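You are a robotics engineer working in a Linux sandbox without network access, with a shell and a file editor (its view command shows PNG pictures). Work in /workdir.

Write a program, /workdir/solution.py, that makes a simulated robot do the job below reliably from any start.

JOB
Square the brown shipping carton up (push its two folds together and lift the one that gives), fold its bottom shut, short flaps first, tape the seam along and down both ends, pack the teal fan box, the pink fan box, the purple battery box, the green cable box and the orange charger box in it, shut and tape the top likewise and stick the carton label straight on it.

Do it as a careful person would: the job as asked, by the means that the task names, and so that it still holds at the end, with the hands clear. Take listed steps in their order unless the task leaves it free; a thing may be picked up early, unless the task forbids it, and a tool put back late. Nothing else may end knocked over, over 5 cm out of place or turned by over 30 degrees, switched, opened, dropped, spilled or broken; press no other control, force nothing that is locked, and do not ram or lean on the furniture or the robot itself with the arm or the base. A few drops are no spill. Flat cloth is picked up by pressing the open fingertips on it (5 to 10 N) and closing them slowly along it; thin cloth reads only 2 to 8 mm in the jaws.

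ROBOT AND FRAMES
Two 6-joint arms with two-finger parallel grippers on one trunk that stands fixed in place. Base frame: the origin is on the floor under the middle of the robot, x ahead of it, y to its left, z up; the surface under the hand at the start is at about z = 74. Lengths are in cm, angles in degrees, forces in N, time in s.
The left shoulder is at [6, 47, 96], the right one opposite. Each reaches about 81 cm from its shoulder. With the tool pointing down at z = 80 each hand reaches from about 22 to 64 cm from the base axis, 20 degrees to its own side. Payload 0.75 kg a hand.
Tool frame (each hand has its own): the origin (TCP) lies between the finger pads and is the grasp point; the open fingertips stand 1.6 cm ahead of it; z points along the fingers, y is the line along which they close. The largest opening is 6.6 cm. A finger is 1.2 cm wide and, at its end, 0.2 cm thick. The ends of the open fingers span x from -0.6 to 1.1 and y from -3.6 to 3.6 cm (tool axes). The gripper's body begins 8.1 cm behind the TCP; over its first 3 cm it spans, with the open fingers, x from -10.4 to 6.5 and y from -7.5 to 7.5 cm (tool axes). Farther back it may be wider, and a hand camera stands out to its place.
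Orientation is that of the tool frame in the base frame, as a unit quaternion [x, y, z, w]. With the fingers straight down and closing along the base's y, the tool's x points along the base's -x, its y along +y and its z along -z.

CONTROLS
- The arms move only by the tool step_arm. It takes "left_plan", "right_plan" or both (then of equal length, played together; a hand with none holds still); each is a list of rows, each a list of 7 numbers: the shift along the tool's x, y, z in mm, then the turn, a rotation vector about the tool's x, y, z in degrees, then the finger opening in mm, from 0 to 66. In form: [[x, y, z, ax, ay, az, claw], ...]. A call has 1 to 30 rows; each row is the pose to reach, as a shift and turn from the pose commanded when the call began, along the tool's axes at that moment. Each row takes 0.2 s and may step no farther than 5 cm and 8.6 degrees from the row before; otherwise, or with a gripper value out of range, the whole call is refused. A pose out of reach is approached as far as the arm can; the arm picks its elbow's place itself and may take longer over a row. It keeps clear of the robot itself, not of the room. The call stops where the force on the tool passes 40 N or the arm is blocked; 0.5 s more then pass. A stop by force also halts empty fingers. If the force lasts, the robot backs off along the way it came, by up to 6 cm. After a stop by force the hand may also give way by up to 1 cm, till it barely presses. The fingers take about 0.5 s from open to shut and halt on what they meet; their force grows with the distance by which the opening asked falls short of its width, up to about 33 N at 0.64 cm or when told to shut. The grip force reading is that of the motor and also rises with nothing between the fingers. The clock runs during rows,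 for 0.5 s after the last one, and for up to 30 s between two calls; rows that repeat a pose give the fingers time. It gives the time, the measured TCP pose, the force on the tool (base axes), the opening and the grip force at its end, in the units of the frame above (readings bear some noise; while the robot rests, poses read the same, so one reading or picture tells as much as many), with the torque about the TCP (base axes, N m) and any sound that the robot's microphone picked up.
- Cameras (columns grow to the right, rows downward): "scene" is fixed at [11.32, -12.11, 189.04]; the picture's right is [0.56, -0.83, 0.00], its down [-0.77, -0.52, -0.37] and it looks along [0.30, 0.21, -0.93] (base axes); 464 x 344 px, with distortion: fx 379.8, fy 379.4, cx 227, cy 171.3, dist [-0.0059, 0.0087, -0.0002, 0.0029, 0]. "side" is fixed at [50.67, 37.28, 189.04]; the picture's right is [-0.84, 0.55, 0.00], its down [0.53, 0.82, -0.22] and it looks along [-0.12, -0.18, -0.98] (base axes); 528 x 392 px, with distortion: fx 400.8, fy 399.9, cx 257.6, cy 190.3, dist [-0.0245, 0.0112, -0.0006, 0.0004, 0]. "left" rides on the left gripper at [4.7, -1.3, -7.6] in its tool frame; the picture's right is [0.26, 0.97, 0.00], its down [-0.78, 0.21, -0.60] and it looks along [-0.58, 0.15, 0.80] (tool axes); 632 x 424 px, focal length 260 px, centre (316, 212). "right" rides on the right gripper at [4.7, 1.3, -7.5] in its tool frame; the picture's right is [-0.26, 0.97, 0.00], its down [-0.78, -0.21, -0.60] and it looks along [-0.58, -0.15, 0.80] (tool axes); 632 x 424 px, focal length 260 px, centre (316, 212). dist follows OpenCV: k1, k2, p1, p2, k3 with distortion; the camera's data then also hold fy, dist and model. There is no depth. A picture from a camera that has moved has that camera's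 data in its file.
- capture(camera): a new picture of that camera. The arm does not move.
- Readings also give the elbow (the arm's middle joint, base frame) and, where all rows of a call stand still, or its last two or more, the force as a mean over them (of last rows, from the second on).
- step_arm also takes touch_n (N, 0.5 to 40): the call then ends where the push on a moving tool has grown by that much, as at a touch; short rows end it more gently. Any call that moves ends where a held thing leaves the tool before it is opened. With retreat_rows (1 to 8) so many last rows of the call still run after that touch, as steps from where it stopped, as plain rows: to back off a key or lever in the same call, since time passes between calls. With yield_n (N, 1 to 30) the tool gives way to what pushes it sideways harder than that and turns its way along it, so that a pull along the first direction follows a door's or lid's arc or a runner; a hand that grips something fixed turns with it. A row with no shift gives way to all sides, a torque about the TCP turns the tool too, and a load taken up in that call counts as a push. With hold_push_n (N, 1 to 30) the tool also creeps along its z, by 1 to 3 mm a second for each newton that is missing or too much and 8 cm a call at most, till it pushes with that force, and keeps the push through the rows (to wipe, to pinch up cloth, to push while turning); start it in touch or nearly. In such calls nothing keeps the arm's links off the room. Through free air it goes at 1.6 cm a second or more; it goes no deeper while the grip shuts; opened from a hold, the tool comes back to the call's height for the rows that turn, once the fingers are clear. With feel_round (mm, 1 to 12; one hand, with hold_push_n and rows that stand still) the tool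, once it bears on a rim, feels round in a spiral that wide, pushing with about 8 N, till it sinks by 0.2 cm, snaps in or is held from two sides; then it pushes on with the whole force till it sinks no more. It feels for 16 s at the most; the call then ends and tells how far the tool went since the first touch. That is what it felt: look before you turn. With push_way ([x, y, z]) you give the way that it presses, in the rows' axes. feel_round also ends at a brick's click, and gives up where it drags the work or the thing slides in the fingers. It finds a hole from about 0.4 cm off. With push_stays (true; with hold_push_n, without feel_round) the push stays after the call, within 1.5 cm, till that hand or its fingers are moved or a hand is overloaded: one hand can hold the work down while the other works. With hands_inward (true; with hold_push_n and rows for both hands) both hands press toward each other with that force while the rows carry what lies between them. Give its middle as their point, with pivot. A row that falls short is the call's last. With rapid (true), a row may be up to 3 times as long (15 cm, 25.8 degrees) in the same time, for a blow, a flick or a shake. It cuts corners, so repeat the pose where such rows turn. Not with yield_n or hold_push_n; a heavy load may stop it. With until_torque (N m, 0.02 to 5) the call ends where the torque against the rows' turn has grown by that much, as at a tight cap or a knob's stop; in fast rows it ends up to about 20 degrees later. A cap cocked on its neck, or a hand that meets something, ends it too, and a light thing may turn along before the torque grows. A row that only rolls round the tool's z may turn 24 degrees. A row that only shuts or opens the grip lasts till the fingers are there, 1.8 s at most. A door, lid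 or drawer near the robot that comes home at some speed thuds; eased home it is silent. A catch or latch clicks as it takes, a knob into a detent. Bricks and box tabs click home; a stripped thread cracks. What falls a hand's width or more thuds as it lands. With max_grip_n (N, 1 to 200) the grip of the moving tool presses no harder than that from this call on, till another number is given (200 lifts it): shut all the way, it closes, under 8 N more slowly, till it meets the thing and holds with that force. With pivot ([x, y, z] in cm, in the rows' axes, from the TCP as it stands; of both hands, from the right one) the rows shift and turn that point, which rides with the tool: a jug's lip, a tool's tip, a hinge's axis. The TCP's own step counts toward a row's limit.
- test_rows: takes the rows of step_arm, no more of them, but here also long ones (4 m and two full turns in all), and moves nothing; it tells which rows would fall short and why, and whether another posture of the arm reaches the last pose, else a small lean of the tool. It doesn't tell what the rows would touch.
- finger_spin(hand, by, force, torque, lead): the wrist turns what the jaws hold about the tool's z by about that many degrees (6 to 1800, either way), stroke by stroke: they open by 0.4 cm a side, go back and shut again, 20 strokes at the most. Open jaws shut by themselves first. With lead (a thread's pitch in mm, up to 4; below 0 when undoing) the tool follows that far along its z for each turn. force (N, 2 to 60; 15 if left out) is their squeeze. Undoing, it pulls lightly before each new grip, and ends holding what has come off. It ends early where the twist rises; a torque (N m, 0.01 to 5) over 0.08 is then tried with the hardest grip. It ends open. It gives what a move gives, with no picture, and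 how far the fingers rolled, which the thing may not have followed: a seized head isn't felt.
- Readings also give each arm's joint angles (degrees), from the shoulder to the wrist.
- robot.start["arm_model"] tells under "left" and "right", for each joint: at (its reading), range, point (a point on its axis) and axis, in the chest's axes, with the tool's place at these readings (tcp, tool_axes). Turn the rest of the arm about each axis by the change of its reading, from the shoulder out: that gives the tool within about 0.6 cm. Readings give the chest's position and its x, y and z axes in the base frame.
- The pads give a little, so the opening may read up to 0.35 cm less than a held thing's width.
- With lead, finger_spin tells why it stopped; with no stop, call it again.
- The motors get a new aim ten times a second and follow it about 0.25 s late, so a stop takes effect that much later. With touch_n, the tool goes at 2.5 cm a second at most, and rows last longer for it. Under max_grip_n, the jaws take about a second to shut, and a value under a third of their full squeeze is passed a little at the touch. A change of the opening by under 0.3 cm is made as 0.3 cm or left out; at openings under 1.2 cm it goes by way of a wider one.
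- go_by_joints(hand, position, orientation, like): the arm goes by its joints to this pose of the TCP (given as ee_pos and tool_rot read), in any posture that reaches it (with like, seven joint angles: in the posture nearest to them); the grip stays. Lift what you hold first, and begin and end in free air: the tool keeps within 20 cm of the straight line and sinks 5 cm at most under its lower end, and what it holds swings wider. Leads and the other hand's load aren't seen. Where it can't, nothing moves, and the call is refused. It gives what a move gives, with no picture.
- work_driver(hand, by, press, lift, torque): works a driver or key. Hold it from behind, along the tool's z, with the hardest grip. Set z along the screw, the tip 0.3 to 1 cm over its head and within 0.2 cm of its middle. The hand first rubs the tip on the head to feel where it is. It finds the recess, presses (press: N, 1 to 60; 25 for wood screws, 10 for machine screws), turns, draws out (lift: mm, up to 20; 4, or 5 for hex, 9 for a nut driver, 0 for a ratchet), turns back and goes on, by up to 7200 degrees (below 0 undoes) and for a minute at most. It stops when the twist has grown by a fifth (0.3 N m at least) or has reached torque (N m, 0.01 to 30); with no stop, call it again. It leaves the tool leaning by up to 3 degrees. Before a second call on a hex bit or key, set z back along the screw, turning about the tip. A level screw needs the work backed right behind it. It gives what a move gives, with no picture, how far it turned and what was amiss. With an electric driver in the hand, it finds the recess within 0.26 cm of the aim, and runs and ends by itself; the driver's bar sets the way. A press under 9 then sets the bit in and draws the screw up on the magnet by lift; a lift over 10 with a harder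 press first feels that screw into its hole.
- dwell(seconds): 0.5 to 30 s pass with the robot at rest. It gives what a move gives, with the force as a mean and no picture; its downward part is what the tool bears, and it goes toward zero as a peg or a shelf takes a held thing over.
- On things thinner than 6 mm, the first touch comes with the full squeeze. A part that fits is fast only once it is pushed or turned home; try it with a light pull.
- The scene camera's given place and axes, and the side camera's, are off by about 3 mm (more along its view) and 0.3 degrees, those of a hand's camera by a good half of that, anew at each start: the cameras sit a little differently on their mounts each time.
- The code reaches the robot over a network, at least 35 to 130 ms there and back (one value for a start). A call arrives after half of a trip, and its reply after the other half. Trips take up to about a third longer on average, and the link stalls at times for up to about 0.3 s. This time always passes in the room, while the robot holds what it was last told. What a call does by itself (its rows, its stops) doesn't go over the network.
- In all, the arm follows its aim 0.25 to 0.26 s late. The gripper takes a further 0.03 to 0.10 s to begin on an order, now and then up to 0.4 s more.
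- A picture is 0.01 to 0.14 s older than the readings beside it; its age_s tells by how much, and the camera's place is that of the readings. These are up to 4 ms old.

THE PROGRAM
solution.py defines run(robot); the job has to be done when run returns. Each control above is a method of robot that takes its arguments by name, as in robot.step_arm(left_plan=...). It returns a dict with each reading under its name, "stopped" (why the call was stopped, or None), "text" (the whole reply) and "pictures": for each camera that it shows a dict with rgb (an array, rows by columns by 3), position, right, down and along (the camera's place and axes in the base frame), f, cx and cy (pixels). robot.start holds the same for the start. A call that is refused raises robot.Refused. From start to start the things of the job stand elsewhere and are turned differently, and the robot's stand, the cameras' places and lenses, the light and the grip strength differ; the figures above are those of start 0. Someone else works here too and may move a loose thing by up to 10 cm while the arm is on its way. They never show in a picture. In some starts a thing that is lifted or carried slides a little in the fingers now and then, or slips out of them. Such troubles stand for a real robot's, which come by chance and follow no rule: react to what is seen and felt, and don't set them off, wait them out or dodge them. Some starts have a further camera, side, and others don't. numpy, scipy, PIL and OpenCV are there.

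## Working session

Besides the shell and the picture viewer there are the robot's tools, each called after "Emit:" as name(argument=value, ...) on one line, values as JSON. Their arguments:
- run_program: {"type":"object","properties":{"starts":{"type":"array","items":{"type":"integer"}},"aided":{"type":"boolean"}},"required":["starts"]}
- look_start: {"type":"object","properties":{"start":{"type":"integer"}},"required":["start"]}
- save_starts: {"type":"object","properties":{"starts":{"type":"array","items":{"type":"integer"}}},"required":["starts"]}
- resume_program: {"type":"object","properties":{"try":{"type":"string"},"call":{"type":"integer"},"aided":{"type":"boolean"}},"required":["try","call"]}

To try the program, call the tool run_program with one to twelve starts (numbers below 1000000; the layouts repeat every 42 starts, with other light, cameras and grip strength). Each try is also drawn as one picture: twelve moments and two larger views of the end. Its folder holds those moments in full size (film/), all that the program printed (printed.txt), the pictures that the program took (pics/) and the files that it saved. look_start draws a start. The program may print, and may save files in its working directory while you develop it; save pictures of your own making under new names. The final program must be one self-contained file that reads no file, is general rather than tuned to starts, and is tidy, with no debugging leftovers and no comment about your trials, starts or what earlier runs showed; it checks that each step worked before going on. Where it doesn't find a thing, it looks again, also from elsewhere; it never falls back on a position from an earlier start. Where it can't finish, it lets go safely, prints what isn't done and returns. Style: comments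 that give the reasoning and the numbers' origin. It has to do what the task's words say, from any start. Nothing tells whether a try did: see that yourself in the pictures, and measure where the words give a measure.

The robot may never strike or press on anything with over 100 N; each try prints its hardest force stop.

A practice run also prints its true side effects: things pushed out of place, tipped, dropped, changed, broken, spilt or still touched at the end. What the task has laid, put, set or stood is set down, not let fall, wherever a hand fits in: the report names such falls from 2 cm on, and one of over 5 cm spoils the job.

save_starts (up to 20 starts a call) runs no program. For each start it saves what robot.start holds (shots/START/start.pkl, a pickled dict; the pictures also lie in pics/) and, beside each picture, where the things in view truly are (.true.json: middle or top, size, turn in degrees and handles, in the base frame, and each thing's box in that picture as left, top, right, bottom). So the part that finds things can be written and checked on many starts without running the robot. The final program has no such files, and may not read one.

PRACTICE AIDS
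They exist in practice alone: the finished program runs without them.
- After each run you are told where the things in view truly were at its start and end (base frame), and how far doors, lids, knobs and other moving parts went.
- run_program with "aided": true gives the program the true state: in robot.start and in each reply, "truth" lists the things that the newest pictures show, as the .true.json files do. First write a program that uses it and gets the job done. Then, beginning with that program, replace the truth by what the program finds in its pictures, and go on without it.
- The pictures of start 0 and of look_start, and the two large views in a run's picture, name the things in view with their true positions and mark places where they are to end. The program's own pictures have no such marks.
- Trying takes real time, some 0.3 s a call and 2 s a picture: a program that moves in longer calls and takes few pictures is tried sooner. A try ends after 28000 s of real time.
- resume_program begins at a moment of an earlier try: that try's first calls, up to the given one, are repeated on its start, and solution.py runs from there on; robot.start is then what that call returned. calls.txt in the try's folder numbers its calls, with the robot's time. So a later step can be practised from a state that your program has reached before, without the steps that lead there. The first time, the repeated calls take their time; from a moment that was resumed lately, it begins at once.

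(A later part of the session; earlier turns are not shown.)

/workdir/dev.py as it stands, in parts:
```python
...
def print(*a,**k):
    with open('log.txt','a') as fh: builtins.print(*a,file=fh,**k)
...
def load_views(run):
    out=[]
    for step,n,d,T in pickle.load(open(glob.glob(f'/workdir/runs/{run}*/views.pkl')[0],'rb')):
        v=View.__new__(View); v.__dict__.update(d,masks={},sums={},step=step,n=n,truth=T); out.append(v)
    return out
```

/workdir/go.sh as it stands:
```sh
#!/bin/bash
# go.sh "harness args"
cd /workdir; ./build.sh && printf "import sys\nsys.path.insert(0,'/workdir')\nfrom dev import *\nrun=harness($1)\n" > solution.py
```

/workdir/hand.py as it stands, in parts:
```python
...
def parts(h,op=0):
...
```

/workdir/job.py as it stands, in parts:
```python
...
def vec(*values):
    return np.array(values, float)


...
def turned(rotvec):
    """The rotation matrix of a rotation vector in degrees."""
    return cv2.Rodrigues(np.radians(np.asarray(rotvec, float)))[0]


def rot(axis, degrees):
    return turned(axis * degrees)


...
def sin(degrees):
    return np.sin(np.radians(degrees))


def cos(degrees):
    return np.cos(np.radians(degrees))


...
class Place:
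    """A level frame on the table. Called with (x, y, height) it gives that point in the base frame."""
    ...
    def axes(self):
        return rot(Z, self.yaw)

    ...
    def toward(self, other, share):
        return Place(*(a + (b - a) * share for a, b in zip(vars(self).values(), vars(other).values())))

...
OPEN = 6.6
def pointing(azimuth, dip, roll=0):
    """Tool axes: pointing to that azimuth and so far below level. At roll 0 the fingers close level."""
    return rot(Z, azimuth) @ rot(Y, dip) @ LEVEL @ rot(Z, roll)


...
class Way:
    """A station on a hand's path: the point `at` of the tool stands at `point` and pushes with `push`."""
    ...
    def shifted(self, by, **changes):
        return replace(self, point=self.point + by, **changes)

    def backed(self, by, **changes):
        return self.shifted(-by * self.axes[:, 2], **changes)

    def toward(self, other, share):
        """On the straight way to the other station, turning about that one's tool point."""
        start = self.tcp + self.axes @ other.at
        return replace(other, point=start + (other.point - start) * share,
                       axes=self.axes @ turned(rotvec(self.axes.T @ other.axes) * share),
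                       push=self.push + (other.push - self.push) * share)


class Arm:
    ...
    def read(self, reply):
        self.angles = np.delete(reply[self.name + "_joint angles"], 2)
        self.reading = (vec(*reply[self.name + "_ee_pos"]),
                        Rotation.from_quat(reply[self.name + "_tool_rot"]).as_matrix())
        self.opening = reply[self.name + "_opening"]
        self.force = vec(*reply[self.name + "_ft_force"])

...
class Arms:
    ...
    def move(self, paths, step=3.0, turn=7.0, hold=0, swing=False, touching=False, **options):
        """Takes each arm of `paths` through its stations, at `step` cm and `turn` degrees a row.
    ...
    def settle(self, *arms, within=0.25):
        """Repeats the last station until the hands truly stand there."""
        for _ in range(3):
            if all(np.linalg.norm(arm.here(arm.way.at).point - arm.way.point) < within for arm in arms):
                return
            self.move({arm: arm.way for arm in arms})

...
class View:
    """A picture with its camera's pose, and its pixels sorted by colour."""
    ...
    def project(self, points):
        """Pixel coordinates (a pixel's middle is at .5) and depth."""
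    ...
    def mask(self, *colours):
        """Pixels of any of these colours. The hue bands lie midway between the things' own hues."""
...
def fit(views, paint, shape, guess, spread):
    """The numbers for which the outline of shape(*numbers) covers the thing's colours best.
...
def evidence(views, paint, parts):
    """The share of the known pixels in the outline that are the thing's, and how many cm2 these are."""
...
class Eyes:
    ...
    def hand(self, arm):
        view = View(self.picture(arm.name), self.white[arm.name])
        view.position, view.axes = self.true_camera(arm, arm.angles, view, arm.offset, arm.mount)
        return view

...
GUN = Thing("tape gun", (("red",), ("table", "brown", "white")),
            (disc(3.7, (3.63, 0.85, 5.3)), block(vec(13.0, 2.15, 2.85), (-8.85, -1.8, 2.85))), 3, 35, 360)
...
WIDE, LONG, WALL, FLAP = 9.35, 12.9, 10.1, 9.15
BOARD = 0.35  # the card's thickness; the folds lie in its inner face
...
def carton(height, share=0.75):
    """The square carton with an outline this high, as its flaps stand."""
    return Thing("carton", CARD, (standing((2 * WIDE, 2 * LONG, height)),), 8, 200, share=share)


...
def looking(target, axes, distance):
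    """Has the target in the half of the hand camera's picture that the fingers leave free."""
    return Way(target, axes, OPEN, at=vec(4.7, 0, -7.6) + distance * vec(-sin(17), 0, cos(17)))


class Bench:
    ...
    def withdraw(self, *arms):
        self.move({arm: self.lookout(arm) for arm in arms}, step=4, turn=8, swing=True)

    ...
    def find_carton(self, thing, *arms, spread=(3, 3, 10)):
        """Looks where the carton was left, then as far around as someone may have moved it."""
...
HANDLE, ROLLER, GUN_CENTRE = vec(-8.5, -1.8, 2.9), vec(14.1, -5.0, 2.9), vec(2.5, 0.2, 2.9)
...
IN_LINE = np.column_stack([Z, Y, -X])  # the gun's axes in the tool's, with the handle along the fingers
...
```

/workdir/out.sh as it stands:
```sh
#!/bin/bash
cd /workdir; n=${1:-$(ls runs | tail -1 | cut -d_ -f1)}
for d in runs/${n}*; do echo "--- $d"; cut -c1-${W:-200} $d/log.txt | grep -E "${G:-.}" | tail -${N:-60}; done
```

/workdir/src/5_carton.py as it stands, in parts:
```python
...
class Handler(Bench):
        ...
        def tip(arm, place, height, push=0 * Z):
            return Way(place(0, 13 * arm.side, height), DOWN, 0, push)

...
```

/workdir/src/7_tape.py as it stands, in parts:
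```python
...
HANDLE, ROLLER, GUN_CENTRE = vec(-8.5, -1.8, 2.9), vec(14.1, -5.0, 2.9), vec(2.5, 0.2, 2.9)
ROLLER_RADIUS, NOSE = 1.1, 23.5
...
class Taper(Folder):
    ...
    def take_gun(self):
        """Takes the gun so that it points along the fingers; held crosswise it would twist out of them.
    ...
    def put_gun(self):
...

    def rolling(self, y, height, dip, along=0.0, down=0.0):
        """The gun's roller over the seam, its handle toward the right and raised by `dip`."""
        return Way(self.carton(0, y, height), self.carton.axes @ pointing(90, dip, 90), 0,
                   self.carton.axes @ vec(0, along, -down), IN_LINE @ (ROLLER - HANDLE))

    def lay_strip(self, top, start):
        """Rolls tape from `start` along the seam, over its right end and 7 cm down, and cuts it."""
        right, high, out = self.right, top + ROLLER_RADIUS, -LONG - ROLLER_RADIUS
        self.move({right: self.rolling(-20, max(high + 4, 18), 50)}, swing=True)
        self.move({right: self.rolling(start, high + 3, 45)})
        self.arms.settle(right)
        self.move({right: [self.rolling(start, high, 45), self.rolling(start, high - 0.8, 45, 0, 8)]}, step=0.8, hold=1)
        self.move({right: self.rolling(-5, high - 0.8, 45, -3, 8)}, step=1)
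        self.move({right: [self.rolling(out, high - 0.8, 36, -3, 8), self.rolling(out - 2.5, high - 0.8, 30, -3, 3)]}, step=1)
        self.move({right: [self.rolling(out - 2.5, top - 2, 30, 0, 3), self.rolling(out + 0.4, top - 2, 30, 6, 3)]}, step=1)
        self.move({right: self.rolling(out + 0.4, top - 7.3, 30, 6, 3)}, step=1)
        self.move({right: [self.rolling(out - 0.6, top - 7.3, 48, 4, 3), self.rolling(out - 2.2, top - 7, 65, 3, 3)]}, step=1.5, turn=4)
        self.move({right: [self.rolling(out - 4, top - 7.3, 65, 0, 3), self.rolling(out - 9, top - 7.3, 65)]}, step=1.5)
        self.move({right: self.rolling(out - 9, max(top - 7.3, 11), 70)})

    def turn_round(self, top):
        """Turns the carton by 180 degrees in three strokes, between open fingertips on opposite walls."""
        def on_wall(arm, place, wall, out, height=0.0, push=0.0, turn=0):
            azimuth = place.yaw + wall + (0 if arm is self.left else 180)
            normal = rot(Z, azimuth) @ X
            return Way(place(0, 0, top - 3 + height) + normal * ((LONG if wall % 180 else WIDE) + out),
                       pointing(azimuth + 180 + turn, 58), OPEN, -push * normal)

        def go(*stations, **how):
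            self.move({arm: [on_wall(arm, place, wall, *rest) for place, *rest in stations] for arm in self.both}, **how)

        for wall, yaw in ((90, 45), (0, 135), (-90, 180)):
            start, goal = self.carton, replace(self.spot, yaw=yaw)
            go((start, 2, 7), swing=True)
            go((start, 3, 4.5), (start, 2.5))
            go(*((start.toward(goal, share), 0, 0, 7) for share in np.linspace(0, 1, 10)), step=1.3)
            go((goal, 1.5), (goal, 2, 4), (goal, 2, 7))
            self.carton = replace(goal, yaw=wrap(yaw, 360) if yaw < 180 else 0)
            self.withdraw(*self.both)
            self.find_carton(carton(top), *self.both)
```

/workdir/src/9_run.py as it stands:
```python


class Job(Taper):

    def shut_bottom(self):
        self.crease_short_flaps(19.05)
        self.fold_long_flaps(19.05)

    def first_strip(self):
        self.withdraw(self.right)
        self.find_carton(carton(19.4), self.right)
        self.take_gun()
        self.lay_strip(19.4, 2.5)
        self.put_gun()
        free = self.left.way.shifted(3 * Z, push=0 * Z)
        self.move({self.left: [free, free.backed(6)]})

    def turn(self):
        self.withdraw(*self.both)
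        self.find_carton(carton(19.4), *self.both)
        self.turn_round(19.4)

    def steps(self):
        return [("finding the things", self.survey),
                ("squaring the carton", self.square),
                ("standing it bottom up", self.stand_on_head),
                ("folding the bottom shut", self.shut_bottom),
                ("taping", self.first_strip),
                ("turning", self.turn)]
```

Emit:
resume_program(try="081_start13", call=112, aided=true)

```text
start 13: the program ran to its end; ended at 281 s after 102 calls; force stops 0; side effects: none; picture: runs/082_start13/film.png
truly, at the start (base frame, cm): brown shipping carton middle [31.7, 21.4, 74.2], turned -85.0 degrees; teal fan box middle [54.3, 35.9, 77.3], turned 176.0 degrees; brown shipping carton inside top [27.3, 21.0, 83.3], turned -85.0 degrees; pink fan box middle [52.5, 50.7, 77.3], turned -108.0 degrees; purple battery box middle [24.6, 47.3, 75.2], turned 79.0 degrees; green cable box middle [35.6, 38.8, 75.2], turned -166.0 degrees; orange charger box middle [32.9, 48.0, 75.7], turned -128.0 degrees; carton label middle [59.6, -34.6, 81.5], turned -96.0 degrees; brown shipping carton back wall middle [33.1, 3.4, 75.2], turned to 178.0 degrees (shut 90.0, open 0.0); brown shipping carton back bottom flap middle [23.5, 2.7, 75.2], turned to 0.0 degrees (shut 90.0, open 0.0); brown shipping carton right wall middle [33.4, -0.1, 74.5], turned to 2.0 degrees (shut 90.0, open 0.0); brown shipping carton right bottom flap middle [24.2, -0.8, 74.5], turned to -0.0 degrees (shut 90.0, open 0.0); brown shipping carton back top flap middle [42.7, 4.2, 75.2], turned to 0.0 degrees (shut 90.0, open 0.0); brown shipping carton right top flap middle [42.6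, 0.7, 74.5], turned to -0.0 degrees (shut 90.0, open 0.0); brown shipping carton front bottom flap middle [22.1, 20.6, 74.2], turned to 0.0 degrees (shut 90.0, open 0.0); brown shipping carton left wall middle [31.4, 24.9, 74.9], turned to 2.0 degrees (shut 90.0, open 0.0)
truly, at the end (base frame, cm): brown shipping carton middle [45.3, 4.3, 88.1], turned 92.0 degrees; teal fan box middle [54.6, 35.8, 77.3], turned 177.0 degrees; brown shipping carton inside top [36.1, 3.9, 92.6], turned 92.0 degrees; pink fan box middle [52.5, 50.7, 77.3], turned -108.0 degrees; purple battery box middle [24.6, 47.3, 75.2], turned 79.0 degrees; green cable box middle [35.6, 38.8, 75.2], turned -166.0 degrees; orange charger box middle [32.9, 48.0, 75.7], turned -128.0 degrees; carton label middle [59.6, -34.6, 81.5], turned -96.0 degrees; brown shipping carton left bottom flap middle [36.5, -3.9, 92.8], turned to 89.9 degrees (shut 90.0, open 0.0); brown shipping carton right bottom flap middle [35.6, 12.3, 92.8], turned to 89.9 degrees (shut 90.0, open 0.0); brown shipping carton left wall middle [36.6, -8.5, 88.1], turned to 88.2 degrees (shut 90.0, open 0.0); brown shipping carton right wall middle [35.5, 16.9, 88.1], turned to 88.2 degrees (shut 90.0, open 0.0); brown shipping carton back bottom flap middle [31.5, 4.3, 93.2], turned to 90.1 degrees (shut 90.0, open 0.0); brown shipping carton front bottom flap middle [40.7, 4.1, 93.2], turned to 90.2 degrees (shut 90.0, open 0.0); brown shipping carton back wall middle [26.9, 4.1, 88.1], turned to 91.8 degrees (shut 90.0, open 0.0); brown shipping carton left top flap middle [36.6, -8.5, 78.9], turned to -0.0 degrees (shut 90.0, open 0.0)
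truly, parts that move: brown shipping carton back wall turns from 90 (shut) to 0 (open) degrees: 178 at the start, 89.5 to 178 on the way, 91.8 at the end; brown shipping carton back bottom flap turns from 90 (shut) to 0 (open) degrees: 0 at the start, 0 to 90.3 on the way, 90.1 at the end; brown shipping carton right wall turns from 90 (shut) to 0 (open) degrees: 2 at the start, 2 to 90.5 on the way, 88.2 at the end; brown shipping carton right bottom flap turns from 90 (shut) to 0 (open) degrees: -0 at the start, -0.9 to 110.2 on the way, 89.9 at the end; brown shipping carton back top flap turns from 90 (shut) to 0 (open) degrees: 0 at the start, 0 to 1.1 on the way, 0.4 at the end; brown shipping carton right top flap turns from 90 (shut) to 0 (open) degrees: -0 at the start, -0 to -0 on the way, 0 at the end; brown shipping carton front bottom flap turns from 90 (shut) to 0 (open) degrees: 0 at the start, -1.2 to 90.3 on the way, 90.2 at the end; brown shipping carton left wall turns from 90 (shut) to 0 (open) degrees: 2 at the start, 2 to 90.5 on the way, 88.2 at the end
```

```bash
cd /workdir; W=230 ./out.sh
```

```text
--- runs/082_start13
#119 approach:836 R e[-0.2 -0.1 -0.1] F[1 1 2] o5.6 | C[24.9 3.8 88.1]-83/90 bbf90 bw92 fbf90 gun[39.1 -28.4 76.9]11/0 roller[51.8 -25.9 69.3]11 lbf90 lw88 rbf90
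approach tape gun Place(x=np.float64(39.009174110021746), y=np.float64(-28.484836025364334), yaw=np.float64(10.920523117639647)) Place(x=np.float64(38.93543761289506), y=np.float64(-28.483213640342218), yaw=np.float64(10.818069682
#123 take_gun:1154 R e[0.2 0.1 0.2] F[1 0 2] o5.6 | C[24.9 3.8 88.1]-83/90 bbf90 bw92 fbf90 gun[39.1 -28.4 76.9]11/0 roller[51.8 -25.9 69.3]11 lbf90 lw88 rbf90
#126 take_gun:1155 R e[0.1 -0.0 -0.0] F[1 0 6] o2.2 | C[25.0 3.8 88.1]-83/90 bbf90 bw92 fbf90 gun[39.1 -28.4 76.9]11/0 roller[51.8 -25.9 69.3]11 lbf90 lw88 rbf90
#129 take_gun:1157 R e[-0.3 0.0 -0.7] F[5 3 -5] o2.2 | C[25.0 3.8 88.1]-83/90 bbf90 bw92 fbf90 gun[45.3 -27.1 87.1]11/50 roller[47.7 -26.6 72.3]61 lbf90 lw88 rbf90
#132 take_gun:1159 R p[29.2 -32.4 104.5] e[0.2 -0.2 0.1] F[-3 -2 -6] o2.2 | C[25.0 3.8 88.1]-83/90 bbf90 bw92 fbf90 gun[29.9 -30.6 94.7]3/88 roller[22.4 -31.0 81.7]100 lbf90 lw88 rbf90
#135 lay_strip:1184 R p[36.2 -15.6 98.4] e[-0.0 -0.2 -0.1] F[-4 -1 -8] o2.2 | C[25.0 3.8 88.1]-83/90 bbf90 bw92 fbf90 gun[37.3 -19.8 111.5]95/89 roller[36.9 -14.8 97.4]51 lbf90 lw88 rbf90
#138 lay_strip:1185 R p[33.5 7.1 97.6] e[-0.5 0.2 0.1] F[-5 -4 -7] o2.2 | C[25.0 3.8 88.1]-83/90 bbf90 bw92 fbf90 gun[34.6 1.6 110.3]96/90 roller[33.9 7.9 96.7]46 lbf90 lw88 rbf90
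   ! 140 {'heard': 'rip'}
#142 lay_strip:1187 R p[34.7 6.8 93.6] e[0.7 -0.1 -0.1] F[-0 -1 9] o2.3 | C[25.0 3.8 88.1]-83/90 bbf90 bw92 fbf90 gun[35.4 1.9 107.3]95/89 roller[34.7 9.7 94.5]39 lbf90 lw88 rbf90
   ! 143 {'heard': 'rip, rip'}
#145 lay_strip:1188 R p[35.5 -1.3 93.7] e[0.8 -0.8 -0.0] F[3 3 8] o2.3 | C[25.0 3.8 88.1]-83/90 bbf90 bw92 fbf90 gun[36.2 -6.1 107.4]95/89 roller[35.5 1.6 94.6]39 lbf90 lw88 rbf90
   ! 146 {'heard': 'rip, rip'}
#148 lay_strip:1189 R p[36.3 -13.5 92.3] e[0.5 -1.6 -1.4] F[-0 0 -3] o2.2 | C[25.1 3.8 88.1]-83/90 bbf90 bw92 fbf90 gun[37.8 -21.6 102.7]96/90 roller[36.9 -13.3 90.3]37 lbf90 lw88 rbf90
   ! 149 {'heard': 'rip'}
#151 lay_strip:1190 R p[35.3 -9.2 91.1] e[-0.2 -0.1 -0.3] F[6 -6 -3] o2.3 | C[25.1 3.8 88.1]-83/90 bbf90 bw92 fbf90 gun[37.0 -17.8 100.9]97/91 roller[36.0 -9.8 88.3]38 lbf90 lw88 rbf90
#154 lay_strip:1191 R p[35.5 -9.2 85.9] e[-0.1 -0.1 -0.2] F[-0 -6 -0] o2.3 | C[25.1 3.8 88.1]-83/90 bbf90 bw92 fbf90 gun[37.0 -17.8 95.8]96/90 roller[36.1 -9.7 83.3]37 lbf90 lw88 rbf90
#157 lay_strip:1192 R p[36.9 -12.0 86.8] e[1.0 -0.4 0.4] F[-2 -9 2] o2.3 | C[25.1 3.8 88.1]-83/90 bbf90 bw92 fbf90 gun[37.4 -13.8 100.0]94/89 roller[37.4 -14.0 85.0]71 lbf90 lw88 rbf90
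   ! 158 {'heard': 'snap'}
#160 lay_strip:1193 R p[37.0 -18.6 85.8] e[0.4 -0.2 -0.3] F[4 3 -3] o2.3 | C[25.1 3.8 88.1]-83/90 bbf90 bw92 fbf90 gun[37.6 -20.1 99.0]95/90 roller[37.6 -20.6 84.0]72 lbf90 lw88 rbf90
#163 lay_strip:1194 R p[36.2 -18.2 86.2] e[-0.4 0.2 0.1] F[-3 -2 -6] o2.3 | C[25.1 3.8 88.1]-83/90 bbf90 bw92 fbf90 gun[36.9 -18.8 99.4]97/90 roller[37.1 -20.3 84.5]76 lbf90 lw88 rbf90
#166 put_gun:1168 R p[29.1 -32.2 105.8] e[0.2 0.0 0.4] F[4 3 -2] o2.3 | C[25.1 3.8 88.1]-83/90 bbf90 bw92 fbf90 gun[29.8 -31.4 95.7]-73/89 roller[27.3 -23.3 83.4]105 lbf90 lw88 rbf90
#169 put_gun:1169 R p[39.3 -30.2 97.1] e[0.1 0.0 0.2] F[0 -1 -2] o2.2 | C[25.1 3.8 88.1]-83/90 bbf90 bw92 fbf90 gun[45.0 -27.2 89.2]11/56 roller[45.7 -27.1 74.3]68 lbf90 lw88 rbf90
#173 put_gun:1171 R e[-0.0 -0.1 0.1] F[-4 -2 15] o2.2 | C[25.1 3.8 88.1]-83/90 bbf90 bw92 fbf90 gun[39.1 -28.5 77.0]11/2 roller[52.0 -26.0 69.8]9 lbf90 lw88 rbf90
#176 put_gun:1173 R e[-0.2 -0.2 -0.2] F[-0 -1 2] o5.6 | C[25.1 3.8 88.1]-83/90 bbf90 bw92 fbf90 gun[39.0 -28.5 76.9]11/0 roller[51.7 -26.0 69.3]11 lbf90 lw88 rbf90
#179 put_gun:1174 R e[0.0 0.1 -0.1] F[0 -1 -4] o5.6 | C[25.1 3.8 88.1]-83/90 bbf90 bw92 fbf90 gun[39.0 -28.5 76.9]11/0 roller[51.7 -26.0 69.3]11 lbf90 lw88 rbf90
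#182 first_strip:1231 L e[-0.1 0.1 -0.1] F[-0 -0 -2] o6.6 | C[24.9 3.9 88.1]-83/90 bbf90 bw92 fbf90 gun[39.0 -28.5 76.9]11/0 roller[51.7 -26.0 69.3]11 lbf90 lw88 rbf90
== 4 taping: call 182 t=243 cpu=1 carton 34.2 4.5 6 | C[24.9 3.9 88.1]-83/90 bbf90 bw92 fbf90 gun[39.0 -28.5 76.9]11/0 roller[51.7 -26.0 69.3]11 lbf90 lw88 rbf90
#188 go:1205 L e[0.0 0.1 -0.3] F[1 -0 3] o6.6 R e[0.0 0.0 -0.4] F[-4 -2 -1] o6.6 | C[24.9 3.9 88.1]-83/90 bbf90 fbf90 lbf90 lw88 rbf90 rw88
#189 go:1205 L e[0.0 -0.1 0.0] F[0 0 3] o6.6 R e[0.1 0.1 0.1] F[0 0 2] o6.6 | C[24.9 3.9 88.1]-83/90 bbf90 fbf90 lbf90 lw88 rbf90 rw88
#190 go:1205 L e[0.1 0.2 -0.3] F[-7 9 0] o6.6 R e[-0.1 0.1 -0.1] F[-1 -11 -0] o6.6 | C[28.3 -1.1 88.1]-43/90 bbf90 fbf90 lbf90 lw88 rbf90 rw88
#191 go:1205 L e[-0.2 0.2 -0.3] F[-0 0 -3] o6.6 R e[-0.0 -0.1 -0.2] F[-7 -5 -2] o6.6 | C[28.2 -0.9 88.1]-42/90 bbf90 fbf90 lbf90 lw88 rbf90 rw88
#197 go:1205 L e[0.2 0.1 -0.5] F[-5 3 -2] o6.6 R e[-0.3 -0.0 -0.3] F[-1 -4 -0] o6.6 | C[28.2 -0.9 88.1]-42/90 bbf90 btf1 bw92 fbf90 lbf90 lw88 rbf90
#198 go:1205 L e[0.3 0.1 -0.0] F[1 -1 2] o6.6 R e[0.0 -0.1 0.1] F[-0 0 2] o6.6 | C[28.2 -0.9 88.1]-42/90 bbf90 btf1 bw92 fbf90 lbf90 rbf90 rw88
#199 go:1205 L e[0.0 0.2 -0.1] F[-6 9 -1] o6.6 R e[0.0 0.2 -0.1] F[-3 -10 -0] o6.6 | C[40.4 -1.8 88.1]45/90 bbf90 bw92 fbf90 ftf1 lbf90 lw88 rbf90
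#200 go:1205 L e[-0.2 0.1 -0.2] F[0 -1 -3] o6.6 R e[0.1 0.1 -0.4] F[-7 -5 -2] o6.6 | C[40.4 -1.6 88.1]46/90 bbf90 bw92 fbf90 ftf1 lbf90 lw88 rbf90
#206 go:1205 L e[-0.3 -0.1 -0.5] F[-7 3 -2] o6.6 R e[-0.2 -0.1 -0.1] F[1 -1 1] o6.6 | C[40.4 -1.6 88.1]46/90 bbf90 fbf90 lbf90 lw88 rbf90 rw88
#207 go:1205 L e[0.1 -0.3 0.1] F[2 0 2] o6.6 R e[-0.1 0.0 -0.2] F[0 2 3] o6.6 | C[40.4 -1.6 88.1]46/90 bbf90 fbf90 lbf90 lw88 rbf90 rw88
#208 go:1205 L e[0.4 -0.1 0.2] F[4 4 -2] o6.6 R e[0.0 -0.1 0.1] F[-2 -10 -0] o6.6 | C[45.2 4.2 88.1]92/90 bbf90 fbf90 lbf90 lw88 rbf90 rw88
#209 go:1205 L e[-0.0 0.1 -0.1] F[1 0 -3] o6.6 R e[0.1 -0.0 -0.2] F[0 0 -3] o6.6 | C[45.3 4.3 88.1]92/90 bbf90 fbf90 lbf90 lw88 rbf90 rw88
== 5 turning: call 214 t=281 cpu=1 carton 36.1 3.9 2 | C[45.3 4.3 88.1]92/90 bbf90 bw92 fbf90 lbf90 lw88 rbf90 rw88
```

```bash
cd /workdir; python3 - <<'E'
from PIL import Image
a=Image.open('runs/082_start13/peek0.png'); b=Image.open('runs/082_start13/peek1.png')
W=Image.new('RGB',(1800,1200)); W.paste(a,(0,0)); W.paste(b.crop((0,0,1800,240)),(0,960)); W.save('tmp/m1.png')
E
```

```text
(no output)
```

View /workdir/tmp/m1.png

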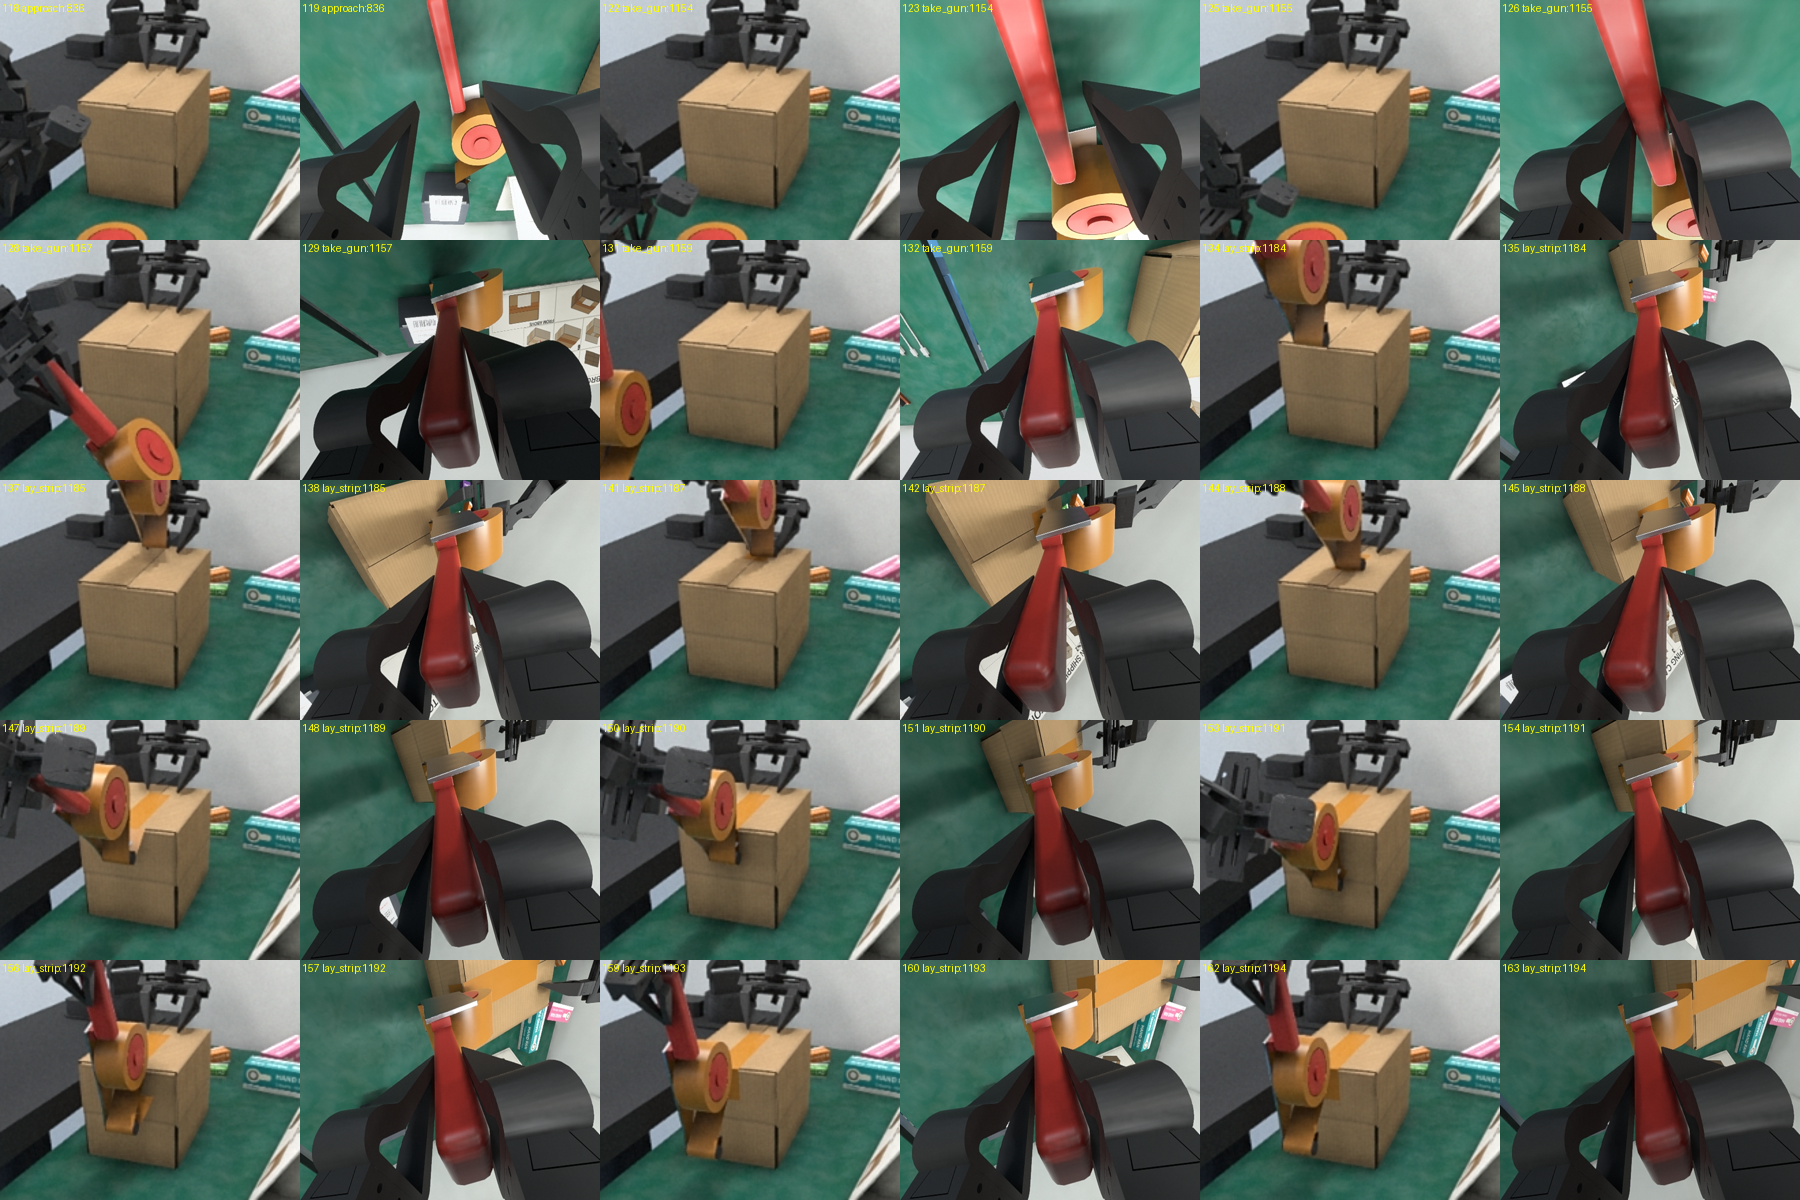

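```bash
cd /workdir; cat > tmp/gauge.py <<'E'
import sys,json; sys.path.insert(0,'/workdir')
from dev import *
import builtins; print=builtins.print
J=pickle.load(open('runs/082_start13/ck5.pkl','rb')); a=J.right
print(a.mount)
def tool_view(run,n,name='right'):
    d=json.load(open(glob.glob(f'runs/{run}*/pics/{n:03d}_{name}.json')[0])); rgb=np.array(Image.open(glob.glob(f'runs/{run}*/pics/{n:03d}_{name}.png')[0]).convert('RGB'))
    return d,rgb
d,rgb=tool_view('082',135); print({k:v for k,v in d.items()})
print(J.arms.robot.__dict__)
E
python3 tmp/gauge.py; ls runs/082_start13/pics | sed -n '1,200p' | grep right.png | tr '\n' ' '; sed -n '133,136p' runs/082_start13/calls.txt | cut -c1-200
```

```text
[ 0.3  0.1 -0.1  0.2  0.1  0.1]
144_right.png 147_right.png 148_right.png 151_right.png 154_right.png 157_right.png 160_right.png 163_right.png 166_right.png 170_right.png 173_right.png 176_right.png 179_right.png 182_right.png 185_right.png 188_right.png 191_right.png 194_right.png 197_right.png 201_right.png 204_right.png 207_right.png 210_right.png 215_right.png 224_right.png 233_right.png 242_right.png 133 206.8 s step_arm
134 206.9 s capture
135 207.0 s capture
136 209.1 s step_armTraceback (most recent call last):
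  File "/workdir/tmp/gauge.py", line 9, in <module>
    d,rgb=tool_view('082',135); print({k:v for k,v in d.items()})
          ~~~~~~~~~^^^^^^^^^^^
  File "/workdir/tmp/gauge.py", line 7, in tool_view
    d=json.load(open(glob.glob(f'runs/{run}*/pics/{n:03d}_{name}.json')[0])); rgb=np.array(Image.open(glob.glob(f'runs/{run}*/pics/{n:03d}_{name}.png')[0]).convert('RGB'))
                     ~~~~~~~~~~~~~~~~~~~~~~~~~~~~~~~~~~~~~~~~~~~~~~~~~~^^^
IndexError: list index out of range
```

```bash
cd /workdir; cat > tmp/gauge.py <<'E'
import sys,json; sys.path.insert(0,'/workdir')
from dev import *
import builtins; print=builtins.print
J=pickle.load(open('runs/082_start13/ck5.pkl','rb')); a=J.right
S=pickle.load(open('shots/13/start.pkl','rb')); pic=S['pictures']['right']
R=Rotation.from_quat(S['right_tool_rot']).as_matrix(); p=vec(*S['right_ee_pos'])
def tool_view(run,n):
    v=View(dict(pic,rgb=np.array(Image.open(glob.glob(f'runs/{run}*/pics/{n:03d}_right.png')[0]).convert('RGB'))),J.eyes.white['right'])
    v.position=R.T@(v.position-p)+a.mount[:3]; v.axes=R.T@v.axes@turned(a.mount[3:]); return v
paint=(("red",),("table","brown","white","dark"))
def shape(pivot,pitch,slide,across):
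    return [(GUN.parts[1]-HANDLE)@(rot(Y,pivot)@rot(X,pitch)@IN_LINE).T+(across,0,slide)]
ims=[]
for n in (157,160,163,166,170,182,191,194):
    v=tool_view('082',n); x=fit([v],paint,shape,(0,0,0,0),(15,10,2,1)); print(n,np.round(x,2),evidence([v],paint,shape(*x)))
    im=v.rgb.copy(); im[v.mask('red')]=(255,0,255)
    px,_=v.project(shape(*x)[0]); cv2.polylines(im,[cv2.convexHull(px.astype(np.int32))],True,(255,255,0),1)
    ims.append(im[:,160:520])
Image.fromarray(np.vstack([np.hstack(ims[:4]),np.hstack(ims[4:])])).save('tmp/m1.png')
E
python3 tmp/gauge.py
```

```text
157 [ 5.  -2.6  2.3 -0.7] (0.9077051414486824, np.float64(34.65512148680339))
160 [ 8.2 -2.5  2.4 -0.2] (0.9162411880876288, np.float64(34.893811514501934))
163 [ 5.3 -2.2  2.3 -0.6] (0.9656763176995297, np.float64(37.592280602756816))
166 [ 4.8 -2.1  2.2 -0.5] (0.9652742984617263, np.float64(37.73947342535739))
170 [  8.6 -13.8   2.1  -0.8] (0.9089250256898618, np.float64(39.879103832617254))
182 [ 3.6  5.5  2.1 -0.3] (0.952104383184385, np.float64(35.68536129835789))
191 [ 3.8  5.3  2.2 -0.3] (0.9569014465850906, np.float64(36.3208288944089))
194 [12.   5.2  2.3  0.5] (0.9117703214211359, np.float64(32.15550383369669))
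```

View /workdir/tmp/m1.png

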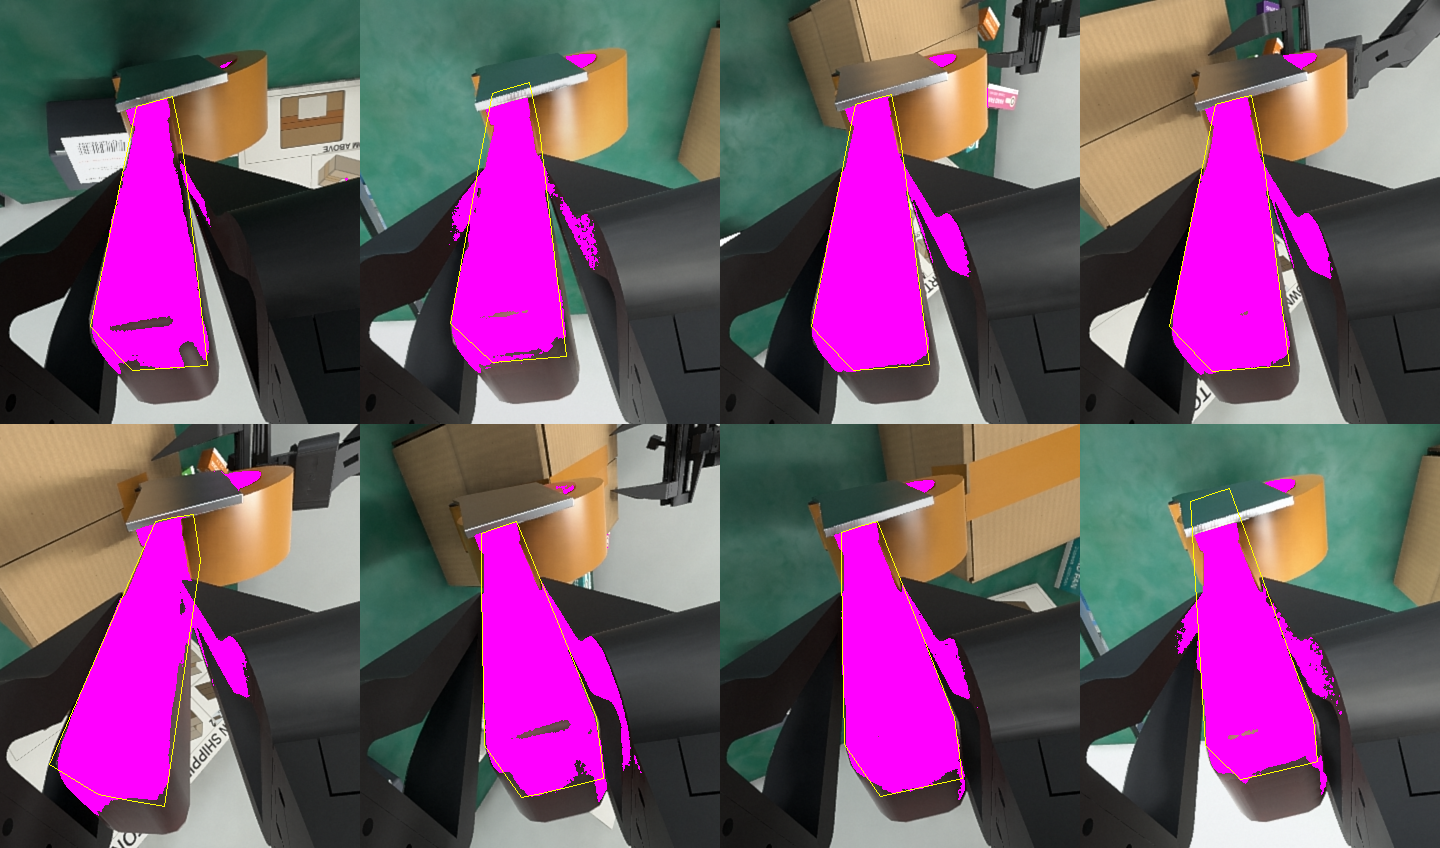

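```bash
cd /workdir; python3 - <<'E'
s=open('src/7_tape.py').read()
a=s.index('    def rolling(');b=s.index('    def turn_round')
s=s[:a]+'''    def rolling(self, y, height, dip, along=0.0, down=0.0):
        """The gun's roller over the seam, its handle toward the right and raised by `dip`.

        Pressed down, the arm carries it sideways by a millimetre for each newton.
        """
        return Way(self.carton(-0.1 * down, y, height), self.carton.axes @ pointing(90, dip, 90), 0,
                   self.carton.axes @ vec(0, along, -down), IN_LINE @ (ROLLER - HANDLE))

    def lay_strip(self, top, start):
        """Rolls tape from `start` along the seam, over its right end and down the wall, and cuts it.

        The gun rocks in the jaws: on the top its roller trails by 2.5 cm, on the wall it hangs 2.7 cm low.
        """
        right, high, out = self.right, top + ROLLER_RADIUS, -LONG - ROLLER_RADIUS
        self.move({right: self.rolling(-20, max(high + 4, 18), 50)}, swing=True)
        self.move({right: self.rolling(start, high + 3, 45)})
        self.arms.settle(right)
        self.move({right: [self.rolling(start, high + 0.5, 45), self.rolling(start - 2, high - 0.8, 45, 0, 8)]}, step=0.8, hold=1)
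        self.move({right: self.rolling(-5, high - 0.8, 45, -3, 8)}, step=1)
        self.move({right: self.rolling(out - 0.5, high - 0.8, 36, -3, 8)}, step=1)
        self.move({right: self.rolling(out - 2, high + 0.4, 31, -3, 1)}, step=0.6)
        self.move({right: [self.rolling(out - 1.5, top, 30, 0, 1), self.rolling(out + 0.4, top - 0.2, 30, 6, 2)]}, step=0.8)
        self.move({right: self.rolling(out + 0.4, top - 5.5, 30, 6, 3)}, step=1)
        self.move({right: [self.rolling(out - 0.6, top - 5.8, 48, 4, 3), self.rolling(out - 2.2, top - 6, 65, 3, 2)]}, step=1.5, turn=4)
        self.move({right: [self.rolling(out - 4, top - 6, 65, 0, 1), self.rolling(out - 9, top - 6, 65)]}, step=1.5)
        self.move({right: self.rolling(out - 9, max(top - 6, 12), 70)})

'''+s[b:]
s+='''
    def tape_right_end(self, top, start):
        """With the left hand holding the flaps down; it lets go afterwards."""
        self.take_gun()
        self.lay_strip(top, start)
        self.put_gun()
        free = self.left.way.shifted(3 * Z, push=0 * Z)
        self.move({self.left: [free, free.backed(6)]})
        self.withdraw(*self.both)
        self.find_carton(carton(top), *self.both)

    def first_strip(self, top):
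        self.withdraw(self.right)
        self.find_carton(carton(top), self.right)
        self.tape_right_end(top, 3)

    def second_strip(self, top):
        astride = self.tip((OPEN / 2, LONG - 1.6, top), -90, 38, claw=OPEN)
        self.move({self.left: astride.shifted(4 * Z)}, swing=True)
        self.move({self.left: [astride, replace(astride, push=-12 * Z)]}, step=1.2)
        self.tape_right_end(top, 8)
'''
open('src/7_tape.py','w').write(s)
s=open('src/5_carton.py').read()
s+='''
    def lay_over(self):
        """Tips the carton, taped end away from the robot, onto its side; its end walls now bear a squeeze."""
        start, half = self.carton, (WALL + FLAP + BOARD) / 2
        goal = Place(self.spot.x + 1, self.spot.y)

        def station(arm, pitch, height, out=0.0, push=0.0):
            place = start.toward(goal, min(pitch / 40, 1))
            frame, outward = place.axes @ rot(Y, pitch), place.axes @ Y * arm.side
            middle = place(0, 0, (WALL / 2 + FLAP) * cos(pitch) + WIDE * sin(pitch) + height)
            return Way(middle + frame @ vec(-5, 0, 0.6) + outward * (LONG + out),
                       place.axes @ rot(X, 6 * arm.side) @ rot(Y, pitch + 10) @ pointing(-90 * arm.side, 0),
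                       OPEN, -push * outward, vec(0, 0, 1.6))

        def go(*stations, **how):
            self.move({arm: [station(arm, *numbers) for numbers in stations] for arm in self.both}, **how)

        go((0, 8, 4), swing=True)
        go((0, 0, 3))
        go((0, 0, 0), (0, 0, 0, 10), step=0.8, hold=1)
        go((0, 3, 0, 10), step=1.2)
        go(*((pitch, 3, 0, 10) for pitch in range(10, 91, 10)), step=2)
        go((90, -0.5, 0, 10), step=1, hold=1)
        go((90, 0, 0.5), (90, 0, 3), step=1.2)
        go((90, 15, 6))
        self.withdraw(*self.both)
        self.carton = goal
'''
open('src/5_carton.py','w').write(s)
s=open('src/9_run.py').read()
a=s.index('    def first_strip')
s=s[:a]+'''    def inspect(self, top):
        for arm in self.both:
            self.move({arm: looking(self.carton(0, 10 * arm.side, top - 2), pointing(-90 * arm.side, 40), 24)}, swing=True)
            self.eyes.hand(arm)
            self.withdraw(arm)

    def steps(self):
        return [("finding the things", self.survey),
                ("squaring the carton", self.square),
                ("standing it bottom up", self.stand_on_head),
                ("folding the bottom shut", self.shut_bottom),
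                ("taping", lambda: self.first_strip(19.4)),
                ("turning", lambda: self.turn_round(19.4)),
                ("taping", lambda: (self.second_strip(19.4), self.inspect(19.4))),
                ("laying over", self.lay_over)]
'''
open('src/9_run.py','w').write(s)
E
./go.sh "4,7,ckpt='081',peek=(7,),log=(4,6),names=('gun',),every=lambda w:'strip' in w or 'go' in w"; cat > tmp/mv.py <<'E'
import sys; sys.path.insert(0,'/workdir')
from dev import *
run=sys.argv[1]; V=load_views(run); sel=[int(a) for a in sys.argv[2:]]
import builtins
if not sel: builtins.print([(v.step,v.n) for v in V])
else:
    S=[Image.fromarray(v.rgb) for v in V if v.n in sel]; k=min(3,len(S))
    W=Image.new('RGB',(632*k,424*-(-len(S)//k)))
    for j,im in enumerate(S): W.paste(im,(j%k*632,j//k*424))
    W.save('/workdir/tmp/m1.png')
E
```

```text
(no output)
```

Emit:
resume_program(try="081_start13", call=112, aided=true)

```text
start 13: the program ran to its end; ended at 374 s after 128 calls; force stops 0; side effects: none; picture: runs/083_start13/film.png
truly, at the start (base frame, cm): brown shipping carton middle [31.7, 21.4, 74.2], turned -85.0 degrees; teal fan box middle [54.3, 35.9, 77.3], turned 176.0 degrees; brown shipping carton inside top [27.3, 21.0, 83.3], turned -85.0 degrees; pink fan box middle [52.5, 50.7, 77.3], turned -108.0 degrees; purple battery box middle [24.6, 47.3, 75.2], turned 79.0 degrees; green cable box middle [35.6, 38.8, 75.2], turned -166.0 degrees; orange charger box middle [32.9, 48.0, 75.7], turned -128.0 degrees; carton label middle [59.6, -34.6, 81.5], turned -96.0 degrees; brown shipping carton back wall middle [33.1, 3.4, 75.2], turned to 178.0 degrees (shut 90.0, open 0.0); brown shipping carton back bottom flap middle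 [23.5, 2.7, 75.2], turned to 0.0 degrees (shut 90.0, open 0.0); brown shipping carton right wall middle [33.4, -0.1, 74.5], turned to 2.0 degrees (shut 90.0, open 0.0); brown shipping carton right bottom flap middle [24.2, -0.8, 74.5], turned to -0.0 degrees (shut 90.0, open 0.0); brown shipping carton back top flap middle [42.7, 4.2, 75.2], turned to 0.0 degrees (shut 90.0, open 0.0); brown shipping carton right top flap middle [42.6, 0.7, 74.5], turned to -0.0 degrees (shut 90.0, open 0.0); brown shipping carton front bottom flap middle [22.1, 20.6, 74.2], turned to 0.0 degrees (shut 90.0, open 0.0); brown shipping carton left wall middle [31.4, 24.9, 74.9], turned to 2.0 degrees (shut 90.0, open 0.0)
truly, at the end (base frame, cm): brown shipping carton middle [31.4, 3.7, 74.2], turned 90.0 degrees; teal fan box middle [54.6, 35.8, 77.3], turned 177.0 degrees; brown shipping carton inside top [35.8, 3.7, 83.3], turned 90.0 degrees; pink fan box middle [52.5, 50.7, 77.3], turned -108.0 degrees; purple battery box middle [24.6, 47.3, 75.2], turned 79.0 degrees; green cable box middle [35.6, 38.8, 75.2], turned -166.0 degrees; orange charger box middle [32.9, 48.0, 75.7], turned -128.0 degrees; carton label middle [59.6, -34.6, 81.5], turned -96.0 degrees; brown shipping carton left wall middle [31.4, -8.7, 83.4], turned to 88.2 degrees (shut 90.0, open 0.0); brown shipping carton right wall middle [31.4, 16.6, 83.4], turned to 88.2 degrees (shut 90.0, open 0.0); brown shipping carton left top flap middle [22.1, -8.7, 83.4], turned to 0.1 degrees (shut 90.0, open 0.0); brown shipping carton right top flap middle [22.2, 16.6, 83.3], turned to 0.2 degrees (shut 90.0, open 0.0); brown shipping carton back wall middle [31.4, 4.2, 92.5], turned to 91.8 degrees (shut 90.0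, open 0.0); brown shipping carton back top flap middle [21.8, 4.2, 92.5], turned to 0.5 degrees (shut 90.0, open 0.0); brown shipping carton left bottom flap middle [36.1, -4.2, 83.2], turned to 89.9 degrees (shut 90.0, open 0.0); brown shipping carton right bottom flap middle [36.1, 12.0, 83.5], turned to 89.9 degrees (shut 90.0, open 0.0)
truly, parts that move: brown shipping carton back wall turns from 90 (shut) to 0 (open) degrees: 178 at the start, 91.8 to 178 on the way, 91.8 at the end; brown shipping carton back bottom flap turns from 90 (shut) to 0 (open) degrees: 0 at the start, 0 to 90.3 on the way, 90.2 at the end; brown shipping carton right wall turns from 90 (shut) to 0 (open) degrees: 2 at the start, 2 to 88.2 on the way, 88.2 at the end; brown shipping carton right bottom flap turns from 90 (shut) to 0 (open) degrees: -0 at the start, -0 to 90 on the way, 89.9 at the end; brown shipping carton back top flap turns from 90 (shut) to 0 (open) degrees: 0 at the start, 0 to 2.2 on the way, 0.5 at the end; brown shipping carton right top flap turns from 90 (shut) to 0 (open) degrees: -0 at the start, -0 to 0.2 on the way, 0.2 at the end; brown shipping carton front bottom flap turns from 90 (shut) to 0 (open) degrees: 0 at the start, 0 to 90.3 on the way, 90.1 at the end; brown shipping carton left wall turns from 90 (shut) to 0 (open) degrees: 2 at the start, 2 to 88.2 on the way, 88.2 at the end
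```

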